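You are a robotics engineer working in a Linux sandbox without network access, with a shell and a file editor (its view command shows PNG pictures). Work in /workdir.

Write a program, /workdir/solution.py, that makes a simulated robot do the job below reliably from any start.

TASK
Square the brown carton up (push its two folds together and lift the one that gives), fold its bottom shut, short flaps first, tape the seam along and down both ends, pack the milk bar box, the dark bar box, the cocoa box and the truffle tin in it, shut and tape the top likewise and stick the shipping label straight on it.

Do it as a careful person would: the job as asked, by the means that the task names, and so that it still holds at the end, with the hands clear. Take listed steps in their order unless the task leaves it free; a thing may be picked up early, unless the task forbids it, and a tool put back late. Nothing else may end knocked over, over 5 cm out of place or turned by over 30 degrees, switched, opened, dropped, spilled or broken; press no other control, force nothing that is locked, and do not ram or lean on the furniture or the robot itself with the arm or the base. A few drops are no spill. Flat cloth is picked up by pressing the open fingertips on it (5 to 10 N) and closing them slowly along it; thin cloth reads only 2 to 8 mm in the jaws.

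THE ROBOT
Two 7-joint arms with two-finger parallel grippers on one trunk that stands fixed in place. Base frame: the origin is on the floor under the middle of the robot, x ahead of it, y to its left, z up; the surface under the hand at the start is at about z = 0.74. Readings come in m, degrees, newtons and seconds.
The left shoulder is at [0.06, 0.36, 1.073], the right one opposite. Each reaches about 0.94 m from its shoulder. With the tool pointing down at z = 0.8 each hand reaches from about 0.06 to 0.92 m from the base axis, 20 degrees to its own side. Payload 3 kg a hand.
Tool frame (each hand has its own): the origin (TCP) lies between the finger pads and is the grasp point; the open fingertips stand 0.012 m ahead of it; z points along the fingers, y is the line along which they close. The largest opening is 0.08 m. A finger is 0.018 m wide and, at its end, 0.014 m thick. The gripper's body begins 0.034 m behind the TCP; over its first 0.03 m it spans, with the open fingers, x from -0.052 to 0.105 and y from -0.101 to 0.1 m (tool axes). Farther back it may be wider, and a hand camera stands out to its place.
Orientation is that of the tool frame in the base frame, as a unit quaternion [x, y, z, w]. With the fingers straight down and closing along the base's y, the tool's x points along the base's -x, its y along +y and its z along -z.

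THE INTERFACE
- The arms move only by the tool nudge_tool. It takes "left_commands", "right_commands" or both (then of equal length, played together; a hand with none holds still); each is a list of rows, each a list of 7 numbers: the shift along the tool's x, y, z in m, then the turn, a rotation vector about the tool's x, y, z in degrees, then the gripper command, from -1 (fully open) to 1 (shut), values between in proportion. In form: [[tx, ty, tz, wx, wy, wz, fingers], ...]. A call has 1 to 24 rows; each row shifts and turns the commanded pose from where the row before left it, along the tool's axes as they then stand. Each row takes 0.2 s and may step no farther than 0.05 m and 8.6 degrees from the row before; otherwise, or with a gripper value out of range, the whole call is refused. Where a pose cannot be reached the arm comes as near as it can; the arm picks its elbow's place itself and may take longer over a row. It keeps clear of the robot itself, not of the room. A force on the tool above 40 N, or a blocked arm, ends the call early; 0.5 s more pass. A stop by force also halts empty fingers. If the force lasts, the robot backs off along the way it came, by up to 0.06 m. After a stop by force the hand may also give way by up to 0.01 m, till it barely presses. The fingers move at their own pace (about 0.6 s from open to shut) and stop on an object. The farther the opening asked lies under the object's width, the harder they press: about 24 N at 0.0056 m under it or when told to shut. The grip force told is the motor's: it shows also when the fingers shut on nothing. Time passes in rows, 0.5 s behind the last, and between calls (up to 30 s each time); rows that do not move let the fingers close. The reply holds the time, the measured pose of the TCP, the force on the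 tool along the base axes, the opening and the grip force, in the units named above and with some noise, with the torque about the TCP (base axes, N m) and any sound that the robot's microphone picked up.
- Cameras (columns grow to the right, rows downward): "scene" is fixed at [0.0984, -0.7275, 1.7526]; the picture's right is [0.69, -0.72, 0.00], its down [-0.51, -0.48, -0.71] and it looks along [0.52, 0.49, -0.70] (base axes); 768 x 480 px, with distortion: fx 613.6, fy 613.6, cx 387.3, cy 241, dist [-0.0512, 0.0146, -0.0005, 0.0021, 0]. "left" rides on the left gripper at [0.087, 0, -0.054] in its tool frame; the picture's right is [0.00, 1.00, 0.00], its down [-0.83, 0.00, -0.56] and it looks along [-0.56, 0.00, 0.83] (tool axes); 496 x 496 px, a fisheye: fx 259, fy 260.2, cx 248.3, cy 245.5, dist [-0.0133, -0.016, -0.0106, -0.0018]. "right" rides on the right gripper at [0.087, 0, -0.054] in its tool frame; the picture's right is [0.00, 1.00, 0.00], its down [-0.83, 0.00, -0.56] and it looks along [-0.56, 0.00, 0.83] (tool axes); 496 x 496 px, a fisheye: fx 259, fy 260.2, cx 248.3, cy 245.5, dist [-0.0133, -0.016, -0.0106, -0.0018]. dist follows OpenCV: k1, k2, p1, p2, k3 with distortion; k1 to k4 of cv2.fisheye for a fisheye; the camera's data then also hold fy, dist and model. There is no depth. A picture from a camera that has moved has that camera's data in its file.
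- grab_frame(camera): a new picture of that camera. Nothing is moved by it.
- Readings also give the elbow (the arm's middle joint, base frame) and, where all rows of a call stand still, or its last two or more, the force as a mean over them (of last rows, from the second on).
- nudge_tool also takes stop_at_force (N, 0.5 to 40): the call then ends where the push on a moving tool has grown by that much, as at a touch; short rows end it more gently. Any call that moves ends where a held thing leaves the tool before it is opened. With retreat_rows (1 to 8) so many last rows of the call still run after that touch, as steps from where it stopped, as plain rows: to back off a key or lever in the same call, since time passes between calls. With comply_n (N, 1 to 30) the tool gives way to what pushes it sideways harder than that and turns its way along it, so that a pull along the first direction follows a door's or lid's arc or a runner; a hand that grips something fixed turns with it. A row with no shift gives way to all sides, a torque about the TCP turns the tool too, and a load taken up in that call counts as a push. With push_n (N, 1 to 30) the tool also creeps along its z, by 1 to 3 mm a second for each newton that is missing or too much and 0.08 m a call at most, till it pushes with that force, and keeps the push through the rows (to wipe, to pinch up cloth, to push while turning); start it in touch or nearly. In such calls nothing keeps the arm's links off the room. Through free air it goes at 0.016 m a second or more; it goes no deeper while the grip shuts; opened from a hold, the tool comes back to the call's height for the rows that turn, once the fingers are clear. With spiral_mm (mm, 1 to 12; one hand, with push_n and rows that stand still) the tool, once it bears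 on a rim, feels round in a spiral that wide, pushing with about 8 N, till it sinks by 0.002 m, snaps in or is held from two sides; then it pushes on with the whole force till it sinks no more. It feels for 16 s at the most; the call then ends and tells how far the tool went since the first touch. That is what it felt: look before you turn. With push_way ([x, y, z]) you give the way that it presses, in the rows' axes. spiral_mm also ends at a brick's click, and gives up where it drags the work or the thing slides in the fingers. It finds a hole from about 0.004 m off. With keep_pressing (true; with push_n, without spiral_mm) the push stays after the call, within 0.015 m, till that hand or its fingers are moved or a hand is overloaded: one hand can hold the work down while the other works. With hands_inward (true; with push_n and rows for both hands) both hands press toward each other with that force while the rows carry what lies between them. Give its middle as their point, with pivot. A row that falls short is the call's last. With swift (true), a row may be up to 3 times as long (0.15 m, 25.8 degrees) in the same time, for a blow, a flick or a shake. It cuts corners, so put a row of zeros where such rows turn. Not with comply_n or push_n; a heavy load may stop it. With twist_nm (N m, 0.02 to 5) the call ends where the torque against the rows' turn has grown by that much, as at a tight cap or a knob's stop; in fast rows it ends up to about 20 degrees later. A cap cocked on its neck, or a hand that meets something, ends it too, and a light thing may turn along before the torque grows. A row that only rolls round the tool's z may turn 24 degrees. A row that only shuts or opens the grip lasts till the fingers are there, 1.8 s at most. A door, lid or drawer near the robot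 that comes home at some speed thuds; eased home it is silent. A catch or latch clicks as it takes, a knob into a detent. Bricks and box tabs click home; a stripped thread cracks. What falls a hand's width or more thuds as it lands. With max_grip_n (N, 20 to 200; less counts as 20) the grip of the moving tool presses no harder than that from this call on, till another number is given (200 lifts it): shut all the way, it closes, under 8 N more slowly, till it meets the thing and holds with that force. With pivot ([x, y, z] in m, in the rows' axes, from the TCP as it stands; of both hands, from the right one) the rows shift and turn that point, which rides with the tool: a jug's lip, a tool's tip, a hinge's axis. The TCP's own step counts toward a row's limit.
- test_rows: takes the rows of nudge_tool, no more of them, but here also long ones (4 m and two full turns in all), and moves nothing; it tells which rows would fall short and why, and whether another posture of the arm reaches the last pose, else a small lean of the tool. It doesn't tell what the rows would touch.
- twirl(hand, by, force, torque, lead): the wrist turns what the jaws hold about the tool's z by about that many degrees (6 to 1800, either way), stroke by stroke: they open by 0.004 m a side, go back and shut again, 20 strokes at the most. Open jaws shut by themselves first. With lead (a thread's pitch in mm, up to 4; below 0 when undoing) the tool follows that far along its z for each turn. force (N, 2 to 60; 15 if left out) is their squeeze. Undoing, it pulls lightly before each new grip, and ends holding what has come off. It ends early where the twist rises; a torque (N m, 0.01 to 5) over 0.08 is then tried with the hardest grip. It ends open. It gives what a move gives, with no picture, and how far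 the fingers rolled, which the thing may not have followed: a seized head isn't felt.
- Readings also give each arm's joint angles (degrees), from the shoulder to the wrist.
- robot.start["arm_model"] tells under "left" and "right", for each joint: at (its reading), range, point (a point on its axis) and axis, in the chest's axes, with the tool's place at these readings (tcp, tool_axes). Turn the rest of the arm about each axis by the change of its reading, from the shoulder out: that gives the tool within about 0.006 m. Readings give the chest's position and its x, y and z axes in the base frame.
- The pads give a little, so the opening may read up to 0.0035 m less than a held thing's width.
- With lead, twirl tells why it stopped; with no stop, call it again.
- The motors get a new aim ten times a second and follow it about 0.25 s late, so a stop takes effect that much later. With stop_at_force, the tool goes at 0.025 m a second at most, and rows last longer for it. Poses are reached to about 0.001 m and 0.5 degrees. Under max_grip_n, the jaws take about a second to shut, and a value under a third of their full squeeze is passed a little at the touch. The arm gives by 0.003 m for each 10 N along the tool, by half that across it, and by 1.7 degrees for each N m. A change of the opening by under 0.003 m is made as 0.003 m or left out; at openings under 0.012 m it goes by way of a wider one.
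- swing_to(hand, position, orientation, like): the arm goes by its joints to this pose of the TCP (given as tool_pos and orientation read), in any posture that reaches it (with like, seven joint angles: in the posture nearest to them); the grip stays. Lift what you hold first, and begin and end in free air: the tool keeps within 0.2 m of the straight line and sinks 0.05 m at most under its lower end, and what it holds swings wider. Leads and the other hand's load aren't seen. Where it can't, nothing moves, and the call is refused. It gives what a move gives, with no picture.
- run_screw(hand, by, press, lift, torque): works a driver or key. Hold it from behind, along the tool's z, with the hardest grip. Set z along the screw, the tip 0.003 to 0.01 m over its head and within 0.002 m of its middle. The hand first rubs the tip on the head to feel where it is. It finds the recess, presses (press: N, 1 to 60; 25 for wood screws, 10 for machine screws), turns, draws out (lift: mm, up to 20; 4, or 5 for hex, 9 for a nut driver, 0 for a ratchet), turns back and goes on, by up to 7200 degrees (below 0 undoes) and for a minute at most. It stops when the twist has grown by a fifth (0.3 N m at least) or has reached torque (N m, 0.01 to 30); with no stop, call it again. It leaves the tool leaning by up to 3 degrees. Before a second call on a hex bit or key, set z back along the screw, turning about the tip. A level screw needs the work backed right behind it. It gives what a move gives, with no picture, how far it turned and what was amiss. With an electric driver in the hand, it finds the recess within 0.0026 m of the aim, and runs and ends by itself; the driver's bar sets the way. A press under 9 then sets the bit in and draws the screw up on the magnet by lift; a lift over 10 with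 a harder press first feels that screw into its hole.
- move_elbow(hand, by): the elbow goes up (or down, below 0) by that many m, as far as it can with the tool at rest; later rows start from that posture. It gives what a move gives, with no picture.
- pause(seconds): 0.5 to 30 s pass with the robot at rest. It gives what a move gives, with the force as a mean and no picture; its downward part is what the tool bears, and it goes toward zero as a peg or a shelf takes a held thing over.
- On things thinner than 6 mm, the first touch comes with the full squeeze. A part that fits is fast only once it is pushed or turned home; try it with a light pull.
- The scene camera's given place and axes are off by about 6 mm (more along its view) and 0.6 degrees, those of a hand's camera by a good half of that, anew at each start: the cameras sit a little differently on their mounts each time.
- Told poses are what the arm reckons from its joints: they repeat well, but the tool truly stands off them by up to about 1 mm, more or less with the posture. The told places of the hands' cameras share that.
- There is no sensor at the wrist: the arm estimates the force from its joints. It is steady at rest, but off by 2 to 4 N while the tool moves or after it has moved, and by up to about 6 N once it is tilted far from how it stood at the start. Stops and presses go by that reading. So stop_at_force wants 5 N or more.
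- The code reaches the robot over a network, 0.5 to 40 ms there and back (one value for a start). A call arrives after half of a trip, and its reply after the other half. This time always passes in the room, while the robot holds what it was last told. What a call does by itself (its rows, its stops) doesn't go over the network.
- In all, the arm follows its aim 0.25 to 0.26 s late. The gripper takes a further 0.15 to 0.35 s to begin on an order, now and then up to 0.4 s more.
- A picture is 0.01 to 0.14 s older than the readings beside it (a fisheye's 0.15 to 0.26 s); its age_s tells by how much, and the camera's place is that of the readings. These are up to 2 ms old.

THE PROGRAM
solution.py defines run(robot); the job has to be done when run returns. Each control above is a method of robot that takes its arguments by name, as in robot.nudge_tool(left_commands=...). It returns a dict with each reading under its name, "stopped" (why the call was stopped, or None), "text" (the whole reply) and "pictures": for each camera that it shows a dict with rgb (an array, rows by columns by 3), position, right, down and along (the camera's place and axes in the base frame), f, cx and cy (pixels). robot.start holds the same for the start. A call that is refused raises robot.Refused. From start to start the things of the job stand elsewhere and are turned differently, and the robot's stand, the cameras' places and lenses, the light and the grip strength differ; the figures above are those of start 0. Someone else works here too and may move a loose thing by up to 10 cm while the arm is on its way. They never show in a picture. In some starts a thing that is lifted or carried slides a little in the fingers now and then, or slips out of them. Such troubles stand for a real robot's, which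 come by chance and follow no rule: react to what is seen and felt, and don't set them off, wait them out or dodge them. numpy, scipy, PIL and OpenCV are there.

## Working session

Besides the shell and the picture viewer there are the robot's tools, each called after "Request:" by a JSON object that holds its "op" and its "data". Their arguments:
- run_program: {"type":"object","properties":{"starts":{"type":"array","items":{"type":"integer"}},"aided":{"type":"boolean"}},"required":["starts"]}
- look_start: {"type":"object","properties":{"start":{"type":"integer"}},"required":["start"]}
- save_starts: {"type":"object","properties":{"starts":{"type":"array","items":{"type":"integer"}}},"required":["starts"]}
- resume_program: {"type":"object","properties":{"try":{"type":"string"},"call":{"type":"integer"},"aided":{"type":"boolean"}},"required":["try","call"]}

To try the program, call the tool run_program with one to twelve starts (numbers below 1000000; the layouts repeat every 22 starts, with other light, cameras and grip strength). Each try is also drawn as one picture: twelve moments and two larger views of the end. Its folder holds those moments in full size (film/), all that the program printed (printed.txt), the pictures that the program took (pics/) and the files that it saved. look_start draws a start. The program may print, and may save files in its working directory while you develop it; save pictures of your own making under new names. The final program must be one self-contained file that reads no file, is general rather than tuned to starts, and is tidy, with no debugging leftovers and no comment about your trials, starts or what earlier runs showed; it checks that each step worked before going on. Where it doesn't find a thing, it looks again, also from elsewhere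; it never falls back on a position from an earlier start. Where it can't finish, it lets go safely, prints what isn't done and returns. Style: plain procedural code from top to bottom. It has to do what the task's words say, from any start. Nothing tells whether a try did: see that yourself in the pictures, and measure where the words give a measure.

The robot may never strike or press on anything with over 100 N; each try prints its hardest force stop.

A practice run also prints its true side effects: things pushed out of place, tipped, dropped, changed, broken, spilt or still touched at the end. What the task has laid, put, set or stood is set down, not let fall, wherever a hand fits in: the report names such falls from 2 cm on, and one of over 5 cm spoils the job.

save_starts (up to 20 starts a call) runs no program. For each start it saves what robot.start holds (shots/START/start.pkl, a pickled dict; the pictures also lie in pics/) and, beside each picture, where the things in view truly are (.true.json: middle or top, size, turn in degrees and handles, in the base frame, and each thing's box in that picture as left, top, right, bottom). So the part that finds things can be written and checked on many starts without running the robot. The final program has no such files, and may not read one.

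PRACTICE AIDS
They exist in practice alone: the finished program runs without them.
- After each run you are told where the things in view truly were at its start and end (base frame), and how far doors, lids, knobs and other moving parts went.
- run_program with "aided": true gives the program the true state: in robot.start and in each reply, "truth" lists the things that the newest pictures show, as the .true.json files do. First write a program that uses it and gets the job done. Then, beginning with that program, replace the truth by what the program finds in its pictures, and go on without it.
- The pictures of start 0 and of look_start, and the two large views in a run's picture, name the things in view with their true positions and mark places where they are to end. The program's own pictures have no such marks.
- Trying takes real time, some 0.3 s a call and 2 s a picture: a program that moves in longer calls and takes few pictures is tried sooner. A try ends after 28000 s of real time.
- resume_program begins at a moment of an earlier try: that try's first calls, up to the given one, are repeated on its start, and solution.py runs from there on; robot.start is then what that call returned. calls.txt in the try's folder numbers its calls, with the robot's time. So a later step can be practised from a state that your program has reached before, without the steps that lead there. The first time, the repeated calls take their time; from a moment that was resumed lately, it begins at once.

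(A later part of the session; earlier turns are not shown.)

```bash
cd /workdir; wc -l src/*.py
```

```text
   241 src/core.py
    45 src/devlog.py
    43 src/devrun.py
    48 src/devvision.py
    55 src/dry.py
  1189 src/job.py
    14 src/mk.py
    67 src/truthfind.py
   447 src/vision.py
    27 src/x1.py
    16 src/x10.py
    33 src/x2.py
    11 src/x3.py
    21 src/x4.py
    24 src/x5.py
     9 src/x6.py
    34 src/x7.py
    55 src/x8.py
     4 src/x9.py
  2383 total
```

```bash
cd /workdir; cat src/core.py
```

```text
"""Erect a flat carton, tape its bottom, pack four goods, tape its top and label it."""
import math
import re

import cv2
import numpy as np
from scipy.ndimage import map_coordinates
from scipy.optimize import least_squares
from scipy.spatial.transform import Rotation

X, Y, Z = np.eye(3)
HANDS = ('left', 'right')
TABLE = 0.74
S = {}  # what is known of the robot and of the things on the table


class Trouble(Exception):
    """A step did not go as planned."""


def expect(condition, complaint):
    if not condition:
        raise Trouble(complaint)


# ---------------------------------------------------------------- poses: (place, axes)

def vec(*a):
    return np.array(a, float)


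def unit(v):
    return v / np.linalg.norm(v, axis=-1, keepdims=True)


def sin(deg):
    return math.sin(math.radians(deg))


def cos(deg):
    return math.cos(math.radians(deg))


def rot(axis, deg):
    K = np.array([[0, -axis[2], axis[1]], [axis[2], 0, -axis[0]], [-axis[1], axis[0], 0]])
    return np.eye(3) + sin(deg) * K + (1 - cos(deg)) * K @ K


def turn_between(A, B):
    """Rotation vector in degrees, in A's axes, that turns A into B."""
    return np.degrees(Rotation.from_matrix(A.T @ B).as_rotvec())


def axes(z, y):
    z = unit(z)
    y = unit(y - z * (y @ z))
    return np.column_stack([np.cross(y, z), y, z])


def on(frame, pose):
    return frame[0] + frame[1] @ pose[0], frame[1] @ pose[1]


def shifted(pose, by):
    return pose[0] + by, pose[1]


def backed(pose, by):
    return shifted(pose, -by * pose[1][:, 2])


def at_height(pose, z):
    return vec(pose[0][0], pose[0][1], z), pose[1]


def upright(place, z=TABLE):
    """The frame of a thing at place = (x, y, yaw)."""
    return vec(place[0], place[1], z), rot(Z, place[2])


def blend(a, b, k):
    turn = Rotation.from_rotvec(np.radians(turn_between(a[1], b[1])) * k).as_matrix()
    return a[0] + (b[0] - a[0]) * k, a[1] @ turn


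def span(a, b, step):
    return np.linspace(a, b, math.ceil(abs(b - a) / step) + 1)


# ---------------------------------------------------------------- the arms' kinematics

def forward(hand, q):
    """The tool's pose, and the joints' points and axes, at the joint angles q."""
    model = S['model'][hand]
    R, t, points, lines = np.eye(3), S['chest'], [], []
    for angle, point, axis in zip(q - model['at'], model['point'], unit(model['axis'])):
        points.append(R @ point + t)
        lines.append(R @ axis)
        turn = rot(axis, angle)
        t, R = t + R @ (point - turn @ point), R @ turn
    return (R @ model['tcp'] + t, R @ model['tool_axes'].T), np.array(points), np.array(lines)


def solve(hand, pose, seed, spare=1.0):
    """Joint angles near the seed that reach the pose with room to spare, or None."""
    low, high = S['model'][hand]['range'].T + spare * np.array([(5, 5, 5, 26, 5, 5, 28), (-5, -5, -5, -6, -5, -5, -22)])
    q = np.clip(seed, low, high)
    for _ in range(40):
        (p, R), points, lines = forward(hand, q)
        miss = np.r_[pose[0] - p, 0.3 * Rotation.from_matrix(pose[1] @ R.T).as_rotvec()]
        if np.linalg.norm(miss) < 5e-4:
            return q
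        J = np.vstack([np.cross(lines, p - points).T, 0.3 * lines.T])
        for _ in range(2):
            dq = np.degrees(J.T @ np.linalg.solve(J @ J.T + 2e-4 * np.eye(6), miss))
            J = J * ~((dq < 0) & (q <= low) | (dq > 0) & (q >= high))
        q = np.clip(q + dq * min(1, 20 / (np.abs(dq).max() + 1e-9)), low, high)
    return None


def natural(hand, pose):
    """A first guess at the joint angles for a hand that points roughly down."""
    mirror = 1 if hand == 'left' else -1
    reach = pose[0] - S['chest'] - S['model'][hand]['point'][0]
    bearing = mirror * math.degrees(math.atan2(reach[1], reach[0]))
    roll = mirror * math.degrees(math.atan2(-pose[1][1, 0], -pose[1][0, 0])) - bearing
    return vec(-bearing, 30, 0, 100, 0, 55, (roll + 225) % 360 - 225)


def posture(hand, pose, spare=1.0):
    return solve(hand, pose, natural(hand, pose), spare)


# ---------------------------------------------------------------- moving

def call(name, **arguments):
    """Use one of the robot's controls and note what it tells."""
    try:
        reply = getattr(S['robot'], name)(**arguments)
    except S['robot'].Refused as refusal:
        raise Trouble('%s was refused: %s' % (name, refusal))
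    note(reply)
    return reply


def note(reply):
    S['heard'] += ' '.join(re.findall(r'heard:.*', reply['text']))
    if 'left_tool_pos' in reply:
        S['reply'] = reply
        for hand in HANDS:
            S['at'][hand] = vec(*reply[hand + '_tool_pos']), Rotation.from_quat(reply[hand + '_orientation']).as_matrix()
    log_reply(reply)  # DEV


def reading(hand, name):
    return np.array(S['reply']['%s_%s' % (hand, name)])


def go(left=None, right=None, step=0.045, turn=8.0, touch=None):
    """Lead the hands through their lists of poses, in step with each other.

    With touch (N) the move ends at such a contact; the result tells whether it ran to its end."""
    ways = {hand: [S['aim'][hand]] + list(way) for hand, way in zip(HANDS, (left, right)) if way}
    stations = []
    for leg in zip(*[zip(way, way[1:]) for way in ways.values()]):
        count = max(max(np.linalg.norm(b[0] - a[0]) / step, np.linalg.norm(turn_between(a[1], b[1])) / turn) for a, b in leg)
        count = max(1, math.ceil(count - 1e-6))
        stations += [{hand: blend(a, b, (i + 1) / count) for hand, (a, b) in zip(ways, leg)} for i in range(count)]
    while stations:
        rows = {}
        for hand in ways:
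            poses = [S['aim'][hand]] + [station[hand] for station in stations[:24]]
            jaws = float(np.clip(1 - S['jaws'][hand] / 0.04, -1, 1))
            rows[hand + '_commands'] = [[*map(float, a[1].T @ (b[0] - a[0])), *map(float, turn_between(a[1], b[1])), jaws]
                                        for a, b in zip(poses, poses[1:])]
        reply = call('nudge_tool', **rows, **({'stop_at_force': touch} if touch else {}))
        short = re.search(r'out of reach.*?row (\d+)', reply['text'])
        if not reply['stopped'] and not short:
            S['aim'].update(stations[:24][-1])
            stations = stations[24:]
            continue
        S['aim'].update({hand: S['at'][hand] for hand in ways})
        if reply['stopped']:
            expect(touch and 'as was asked' in reply['stopped'], 'a move was stopped: %s' % reply['stopped'])
            return False
        row = int(short.group(1))
        expect(all(np.linalg.norm(stations[row - 1][hand][0] - S['at'][hand][0]) < 0.012 for hand in ways), 'a pose is out of reach')
        rest = {hand: [station[hand] for station in stations[row:]] for hand in ways}
        return go(**rest, step=step, turn=turn, touch=touch) if stations[row:] else True
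    return True


def go_one(hand, *way, **options):
    return go(**{hand: way}, **options)


def go_both(*pairs, **options):
    return go([pair[0] for pair in pairs], [pair[1] for pair in pairs], **options)


def set_jaws(**openings):
    """Open or shut the named hands' jaws where they stand."""
    S['jaws'].update(openings)
    go(**{hand: [S['aim'][hand]] * 4 for hand in openings})


def settle(hand):
    """In free air: make up for what the hand stands off the pose that it was led to."""
    pose, S['aim'][hand] = S['aim'][hand], S['at'][hand]
    if np.linalg.norm(pose[0] - S['at'][hand][0]) > 0.001 or np.linalg.norm(turn_between(pose[1], S['at'][hand][1])) > 0.4:
        go_one(hand, pose)


def route(hand, pose, like=None):
    """Poses on a straight way to this one that turn the way round that the wrist allows, and the joint angles at its end."""
    goal = posture(hand, pose, 0.4) if like is None else solve(hand, pose, vec(*like), 0.4)
    expect(goal is not None, 'the %s arm cannot reach a pose' % hand)
    q, p = reading(hand, 'joint angles'), S['aim'][hand][0]
    shares = np.linspace(0, 1, 2 + int(np.abs(goal - q).max() / 20))[1:-1]
    return [(p + (pose[0] - p) * k, forward(hand, q + (goal - q) * k)[0][1]) for k in shares] + [pose], goal


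def travel(hand, pose, like=None):
    """Go through free air to a pose, and there into the posture planned for it."""
    way, goal = route(hand, pose, like)
    go_one(hand, *way)
    if np.abs(goal - reading(hand, 'joint angles')).max() > (25 if like else 50):
        log('swing', hand, pose[0], reading(hand, 'joint angles').astype(int), goal.astype(int))  # DEV
        reply = call('swing_to', hand=hand, position=pose[0].tolist(), like=goal.tolist(),
                     orientation=Rotation.from_matrix(pose[1]).as_quat().tolist())
        S['aim'][hand] = S['at'][hand]
        expect(not reply['stopped'], 'a swing was stopped: %s' % reply['stopped'])
    S['aim'][hand] = S['at'][hand]


def camera_pose(target, bearing, tilt, distance):
    """The tool's pose that has its camera look at the target along a bearing, tilted up from straight down."""
    level = rot(Z, bearing)
    along = level @ vec(sin(tilt), 0, -cos(tilt))
    R = axes(along, level @ Y) @ axes(vec(-0.56, 0, 0.83), Y).T
    return target - along * distance - R @ vec(0.087, 0, -0.054), R
```

```bash
cd /workdir; sed -n 1,345p src/job.py
```

```text
# ---------------------------------------------------------------- the carton
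# Its frame lies amid the walls: x along the long walls away from the robot, y to the left, z toward
# the flaps that are worked on. A flap's angle is 0 when it goes on straight from its wall, 90 when shut.

FLAT_SPOT = vec(0.65, -0.21)
LYING_PLACE = vec(0.68, -0.22, 30)
STANDING_PLACE = vec(0.67, -0.215, -45)
SHUT_PLACE = vec(0.685, -0.2, -18)
TURNED_PLACE = vec(0.65, -0.19, -5)
PACK_PLACE = vec(0.64, -0.163, -35)
CLEAR_HEIGHT = 0.1


def centre_height(floored):
    return 0.0522 if floored else 0.126


def box_frame(place=None, raised=0.0):
    box = S['box']
    return upright(box['place'] if place is None else place, TABLE + centre_height(box['floored']) + raised)


def lying_frame(place, a):
    R = rot(Z, place[2]) @ np.column_stack([-Y, Z, -X])
    return vec(place[0], place[1], TABLE) + R @ vec(0.075 * cos(a), 0.0036 + 0.075 * sin(a), 0), R


def hinge(side):
    """The middle of the hinge of the flap on the wall whose outward normal is side."""
    return side * 0.112 + Z * 0.047 if side[0] else side * 0.0767 + Z * 0.051


def rise(*hands):
    """Take the hands up above the carton, and nearer to the trunk where the arm would be stretched."""
    tops = {hand: at_height(S['aim'][hand], max(TABLE + S['ceiling'] + 0.03, S['aim'][hand][0][2])) for hand in hands}
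    for hand in hands:
        for _ in range(6):
            if solve(hand, tops[hand], reading(hand, 'joint angles'), 0) is None:
                tops[hand] = shifted(tops[hand], -0.015 * X)
    go(**{hand: [top] for hand, top in tops.items()})


def stand_by(hand):
    """Take a hand out of the other's way."""
    rise(hand)
    travel(hand, (vec(0.5, 0.4 if hand == 'left' else -0.5, 1.08), axes(-Z, Y)))


def holds(hand, gap):
    return abs(reading(hand, 'finger_gap') - gap) < 0.004


def release(hand):
    set_jaws(**{hand: min(0.08, reading(hand, 'finger_gap') + 0.016)})
    del S['loads'][hand]
    go_one(hand, backed(S['aim'][hand], 0.01), shifted(backed(S['aim'][hand], 0.01), 0.09 * Z))


def set_down(hand, pose):
    """Lower what a hand holds onto the table at this pose and let go of it."""
    go_one(hand, shifted(pose, 0.03 * Z), step=0.03)
    go_one(hand, shifted(pose, -0.001 * Z), touch=8)
    release(hand)


def above(pose):
    return at_height(pose, max(TABLE + S['ceiling'] + 0.06, pose[0][2]))


def in_turn(looks):
    """The looks, beginning with another one each time that the same trouble has come again."""
    return np.roll(looks, -S['repeats'], 0)


def watch(what, target, find):
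    """Both hands withdraw and look at the target from their own sides; if find sees nothing, from elsewhere."""
    rise(*HANDS)
    S['jaws'].update(left=0.08, right=0.08)
    apart = [max(0, 0.2 - side * (S['aim'][hand][0][1] - target[1])) * side * Y for hand, side in zip(HANDS, (1, -1))]
    go_both([shifted(S['aim'][hand], by) for hand, by in zip(HANDS, apart)])
    for bearing, tilt in in_turn([(45, 42), (70, 40), (40, 52)]):
        for hand, side in zip(HANDS, (1, -1)):
            travel(hand, camera_pose(target, -side * bearing, tilt, 0.45))
        found = find([picture(hand) for hand in HANDS])
        if found is not None:
            return found
    raise Trouble('%s is not to be seen' % what)


def peer(hand, what, looks, find):
    """One hand takes one look (x, y, bearing, tilt) at the table after another, until find sees the thing."""
    rise(hand)
    for x, y, bearing, tilt in in_turn(looks):
        travel(hand, camera_pose(vec(x, y, TABLE), bearing, tilt, 0.4))
        found = find([picture(hand)])
        if found is not None:
            return found
    raise Trouble('%s is not to be seen' % what)


def near(seen, place, distance, degrees):
    return seen is not None and np.linalg.norm(seen[:2] - place[:2]) < distance and abs(seen[2] - place[2]) < degrees


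def look_at_carton(**expected):
    """Find the carton anew: on its side, as long as it has not been seen standing, else on its end."""
    def find(views):
        lying = S['lying'] and find_lying(views, *S['lying'])
        box = S['box'] if lying else find_box(views, S['box'])
        return box and (lying, box)

    S['box'].update(expected)
    middle = vec(0.69, -0.25) if S['lying'] else S['box']['place'][:2]
    S['lying'], S['box'] = watch('the carton', vec(*middle, TABLE + min(S['ceiling'] / 2, 0.126 - 0.06 * S['box']['floored'])), find)


def approach(pair, opening):
    """Both hands go above their poses."""
    top = TABLE + S['ceiling'] + 0.04
    S['jaws'].update(left=opening, right=opening)
    for hand, pose in reversed(list(zip(HANDS, pair))):
        travel(hand, at_height(pose, max(top, pose[0][2])))


# ---------------------------------------------------------------- squaring the carton up

def slide_flat(start, goal):
    """Drag the flat carton under the right hand's fingertips; it turns only as long as it slides, so to and fro."""
    def press(place, height):
        return on(upright(place), (vec(0, -0.075, 0.012 + height), axes(-Z, -X)))

    stand_by('left')
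    travel('right', press(start, 0.12))
    go_one('right', press(start, 0.03))
    if not go_one('right', press(start, 0.004), touch=6):
        height = S['at']['right'][0][2] - TABLE - 0.012 - 0.003
        shares = span(0, 1, 4 / max(abs(goal[2] - start[2]), 1))[1:-1]
        way = [start + (goal - start) * k + 0.012 * (-1) ** i * X for i, k in enumerate(shares)]
        go_one('right', *[press(place, height) for place in [start, *way, goal]], step=0.01, turn=2)
        log('drag', dev('right'), '%.4f' % height)  # DEV
        S['lying'] = goal, S['lying'][1]


def fold_poses(place, a, rock=0.0, apart=0.0, below=0.012, raised=0.0):
    """Fingers against the two folds of the lying carton, opened to the angle a and rocked on its corner."""
    board = 0.0036
    corner = vec(-0.11, board * max(cos(rock), cos(a - rock) if rock > 17 else 0))
    left = corner + 0.22 * vec(cos(rock), sin(rock))
    right = corner + 0.15 * vec(-cos(a - rock), sin(a - rock))
    out = board * max(sin(a - rock), sin(rock)) + apart + 0.009
    frame = upright(place, TABLE + raised)
    return [on(frame, (vec(0, left[0] + out, left[1] - board + 0.013), axes(-Z, X))),
            on(frame, (vec(0, right[0] - out, max(0.001, right[1] - below) + 0.012), axes(-Z, -X)))]


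def open_flat(flat):
    """Push the two folds together, lift the one that gives and open the carton past square."""
    def folds(*where, place=flat, **how):
        return [shifted(pose, up * Z) for pose, up in zip(fold_poses(place, *where, **how), ups)]

    def opening(a):
        squeeze, below = np.interp(a, [8, 20, 40, 60], [0.0165, 0.009, 0.006, 0.002]), np.interp(a, [26, 45], [0.007, 0.012])
        return folds(a, max(0, a - 47), -squeeze, below)

    def easing(a):
        return folds(a, max(0, a - 49), np.interp(a, [45, 56], [0.015, -0.002]), raised=np.interp(a, [66, 72], [0.001, 0.003]),
                     place=flat + (LYING_PLACE - flat) * min((96 - a) / 24, 1))

    approach(fold_poses(flat, 0, apart=0.012, raised=0.1), 0.08)
    go_both(fold_poses(flat, 0, apart=0.012, raised=0.035))
    seen = find_lying([picture(hand) for hand in HANDS], *S['lying'])
    expect(seen and near(seen[0], flat, 0.01, 3), 'the flat carton is not where it was')
    go_both(fold_poses(flat, 0, apart=0.012, raised=0.01), step=0.01)
    go_both(fold_poses(flat, 0, apart=0.012, raised=-0.003), step=0.003)
    ups = [S['at'][hand][0][2] - TABLE - 0.013 + gap for hand, gap in zip(HANDS, (0.0005, 0.001))]  # felt on the table
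    log('felt', np.array(ups) * 1e3, dev('left'), dev('right'))  # DEV
    expect(max(ups) < 0.004, 'the fingers do not get down beside the folds')
    S['ceiling'] = 0.27
    try:
        go_both(folds(0, apart=0.012, raised=0.0005), folds(0), step=0.003)
        go_both(opening(2), step=0.002)
        go_both(*[opening(a) for a in np.r_[span(2, 26, 1.1), span(29, 96, 3)]])
        go_both(*[easing(a) for a in np.r_[span(96, 72, 1.5), span(70, 45, 2)]])
    except Trouble:
        go_both([shifted(S['aim'][hand], side * 0.05 * Y + 0.002 * Z) for hand, side in zip(HANDS, (1, -1))], step=0.01)
        raise
    S['ceiling'], S['lying'] = 0.14, (LYING_PLACE, 41)


def flap_pinch(side, a, along, lean=0, bend=0):
    """Jaws on the rim of the left (side 1) or right (-1) long flap, bent outward by bend."""
    B = rot(X, -side * bend)
    root = vec(side * 0.075 * cos(a) + along, side * 0.075 * sin(a), 0.051)
    return root + B @ vec(0, side * 0.0018, 0.063), B @ rot(Y, lean) @ axes(-Z, Y)


def check_pinch(*hands):
    for hand in hands:
        expect(0.0012 < reading(hand, 'finger_gap') < 0.007, 'the %s jaws do not hold the flap' % hand)


def stand_up(place, a):
    """Take the lying carton by its upper bottom flap and stand it on its top flaps."""
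    start, end = lying_frame(place, a), upright(STANDING_PLACE, TABLE + 0.126)
    pinch = flap_pinch(1, a, -0.075 * cos(a))
    entry = on(start, (pinch[0], rot(X, -12) @ pinch[1]))
    stand_by('left')
    S['jaws']['right'] = 0.05
    travel('right', shifted(backed(entry, 0.07), 0.2 * Z), like=(-37, 27, 18, 151, 129, 82, -93))
    go_one('right', backed(entry, 0.06), entry, step=0.02)
    set_jaws(right=0)
    check_pinch('right')
    S['ceiling'] = 0.26
    way = []
    for k in span(0, 1, 0.067)[1:]:
        R = rot(Z, (STANDING_PLACE[2] + 90 - place[2]) * k) @ rot(start[1][:, 0], -90 * k) @ start[1]
        height = 0.127 * sin(90 * k) + (0.075 * sin(a) + 0.004) * cos(90 * k) + 0.012
        way.append(on(at_height((start[0] + (end[0] - start[0]) * k, R), TABLE + height), pinch))
    go_one('right', *way)
    check_pinch('right')
    go_one('right', on(end, pinch), step=0.003)
    set_jaws(right=0.03)
    S['box']['a'] = a + 9


def erect():
    """Bring the flat carton to where both hands reach its folds, open it and stand it up."""
    for _ in range(12):
        if not S['lying']:
            return
        place, a = S['lying']
        S['ceiling'] = max(0.08, 0.04 + 0.15 * sin(a))
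        goal = vec(*FLAT_SPOT, np.clip(place[2], 5, 12))
        if a > 25:
            stand_up(place, a)
        elif near(place, goal, 0.012, 8):
            open_flat(place)
        else:
            slide_flat(place, goal)
        look_at_carton()
    raise Trouble('the carton does not come to stand')


def long_pinches(frame, a, bends=(0, 0)):
    return [on(frame, flap_pinch(side, a, -side * 0.075, -side * 22, bend)) for side, bend in zip((1, -1), bends)]


def pinch_long_flaps():
    pair = long_pinches(box_frame(), S['box']['a'], -S['box']['flaps'][2:])
    approach([backed(pose, 0.05) for pose in pair], 0.04)
    go_both([backed(pose, 0.05) for pose in pair])
    go_both(pair, step=0.02)
    set_jaws(left=0, right=0)
    check_pinch(*HANDS)


def slide_by_flaps(place, a, bends=(0, 0), raised=0.0):
    start = S['box']['place']
    go_both(*[long_pinches(box_frame(start + (place - start) * k, raised), a, bends) for k in span(0, 1, 0.1)],
            long_pinches(box_frame(place), a, bends))
    S['box']['place'] = place


def splay_long_flaps(bends):
    """Bend the pinched flaps outward, so that they stay out of the way, and let go of them."""
    frame, a = box_frame(), S['box']['a']
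    start, rest = -S['box']['flaps'][2:], 0.556 * (bends - 10)
    go_both(*[long_pinches(frame, a, start + (bends - start) * k) for k in span(0, 1, 0.08)])
    go_both(*[long_pinches(frame, a, bends + (rest - bends) * k) for k in span(0, 1, 0.2)])
    S['box']['flaps'][2:] = -rest
    release_flaps()


def release_flaps():
    set_jaws(left=0.04, right=0.04)
    go_both([backed(S['aim'][hand], 0.05) for hand in HANDS])


def set_square():
    """Fold the walls past square, so that they spring back to it, and bring the carton to where it is shut."""
    pinch_long_flaps()
    frame = box_frame(raised=0.004)
    go_both(*[long_pinches(frame, a) for a in span(S['box']['a'], 135, 3)])
    call('pause', seconds=5)
    go_both(*[long_pinches(frame, a) for a in span(135, 89, 4)])
    S['box']['a'] = 89
    slide_by_flaps(SHUT_PLACE, 89, raised=0.004)
    check_pinch(*HANDS)
    splay_long_flaps(vec(62, 62))
    look_at_carton()
    expect(abs(S['box']['a'] - 90) < 7, 'the carton is not square')


# ---------------------------------------------------------------- folding the flaps

def flap_push(side, angle, lean, radius, out=0.0, face=1):
    """Fingers, leaning outward, against a flap's outer (1) or inner (-1) face, or its rim where that comes first."""
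    along, normal = cos(angle) * Z - sin(angle) * side, face * (cos(angle) * side + sin(angle) * Z)
    z, x = -cos(lean) * Z - sin(lean) * side, cos(lean) * side - sin(lean) * Z
    if face * (angle + lean) < 0:
        tip = hinge(side) + 0.075 * along + 0.0018 * normal + face * 0.009 * x + (0.075 - radius) * z
    else:
        tip = hinge(side) + radius * along + normal * (0.0018 + 0.009 * abs(x @ normal))
    return on(box_frame(), (tip - 0.012 * z + face * out * side, axes(z, np.cross(z, x))))


def fold_short_flaps():
    """Both hands crease the short flaps well past shut, so that they stay low."""
    def pair(angle, out=0.0):
        radius = np.interp(angle, [30, 130], [0.06, 0.044])
        return [flap_push(-X, angle, np.interp(angle, [-20, 20], [10, 22]), radius, out), flap_push(X, angle, 0, radius, out)]

    start = min(S['box']['flaps'][:2].min(), -5)
    approach(pair(start, 0.012), 0.05)
    go_both(pair(start, 0.012), step=0.02)
    go_both(*[pair(angle) for angle in span(start, 135, 5)])
    go_both(*[pair(angle) for angle in span(135, 55, 10)])
    look_at_carton(flaps=np.r_[65, 65, S['box']['flaps'][2:]])
    expect(S['box']['flaps'][:2].min() > 18, 'a short flap stands up')


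def fold_long_flaps():
    """The right hand holds the short flaps down while the left folds its long flap; then the right folds its own."""
    def push(side, angle, out=0.0):
        pose = flap_push(side, angle, np.interp(angle, [-10, 70], [10, 30]), np.interp(angle, [45, 120], [0.058, 0.03]), out)
        return shifted(pose, -0.025 * box_frame()[1][:, 0])

    def hold(height):
        return on(box_frame(), (vec(0, -0.05, height + 0.012), axes(-Z, -X)))

    left, right = np.minimum(S['box']['flaps'][2:], -10)
    approach([push(Y, left, 0.015), hold(0.14)], 0.06)
    S['jaws']['right'] = 0.08
    go_both([push(Y, left, 0.015), hold(0.09)], step=0.02)
    go_one('right', hold(0.044), step=0.01)
    go_one('left', *[push(Y, angle) for angle in span(left, 90, 5)], shifted(push(Y, 90), -0.002 * Z))
    above = at_height(push(-Y, right, 0.025), hold(0.14)[0][2])
    go_one('right', hold(0.14), above, push(-Y, right, 0.025), step=0.03)
    go_one('right', *[push(-Y, angle) for angle in span(right, 90, 5)])
    call('pause', seconds=2)
    go_both(*[(push(Y, angle), push(-Y, angle)) for angle in span(90, 30, 10)], (push(Y, 30, 0.04), push(-Y, 30, 0.04)))
    look_at_carton(flaps=vec(85, 85, 48, 48))
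    expect(S['box']['flaps'][2:].min() > 33, 'a long flap stands up')
```

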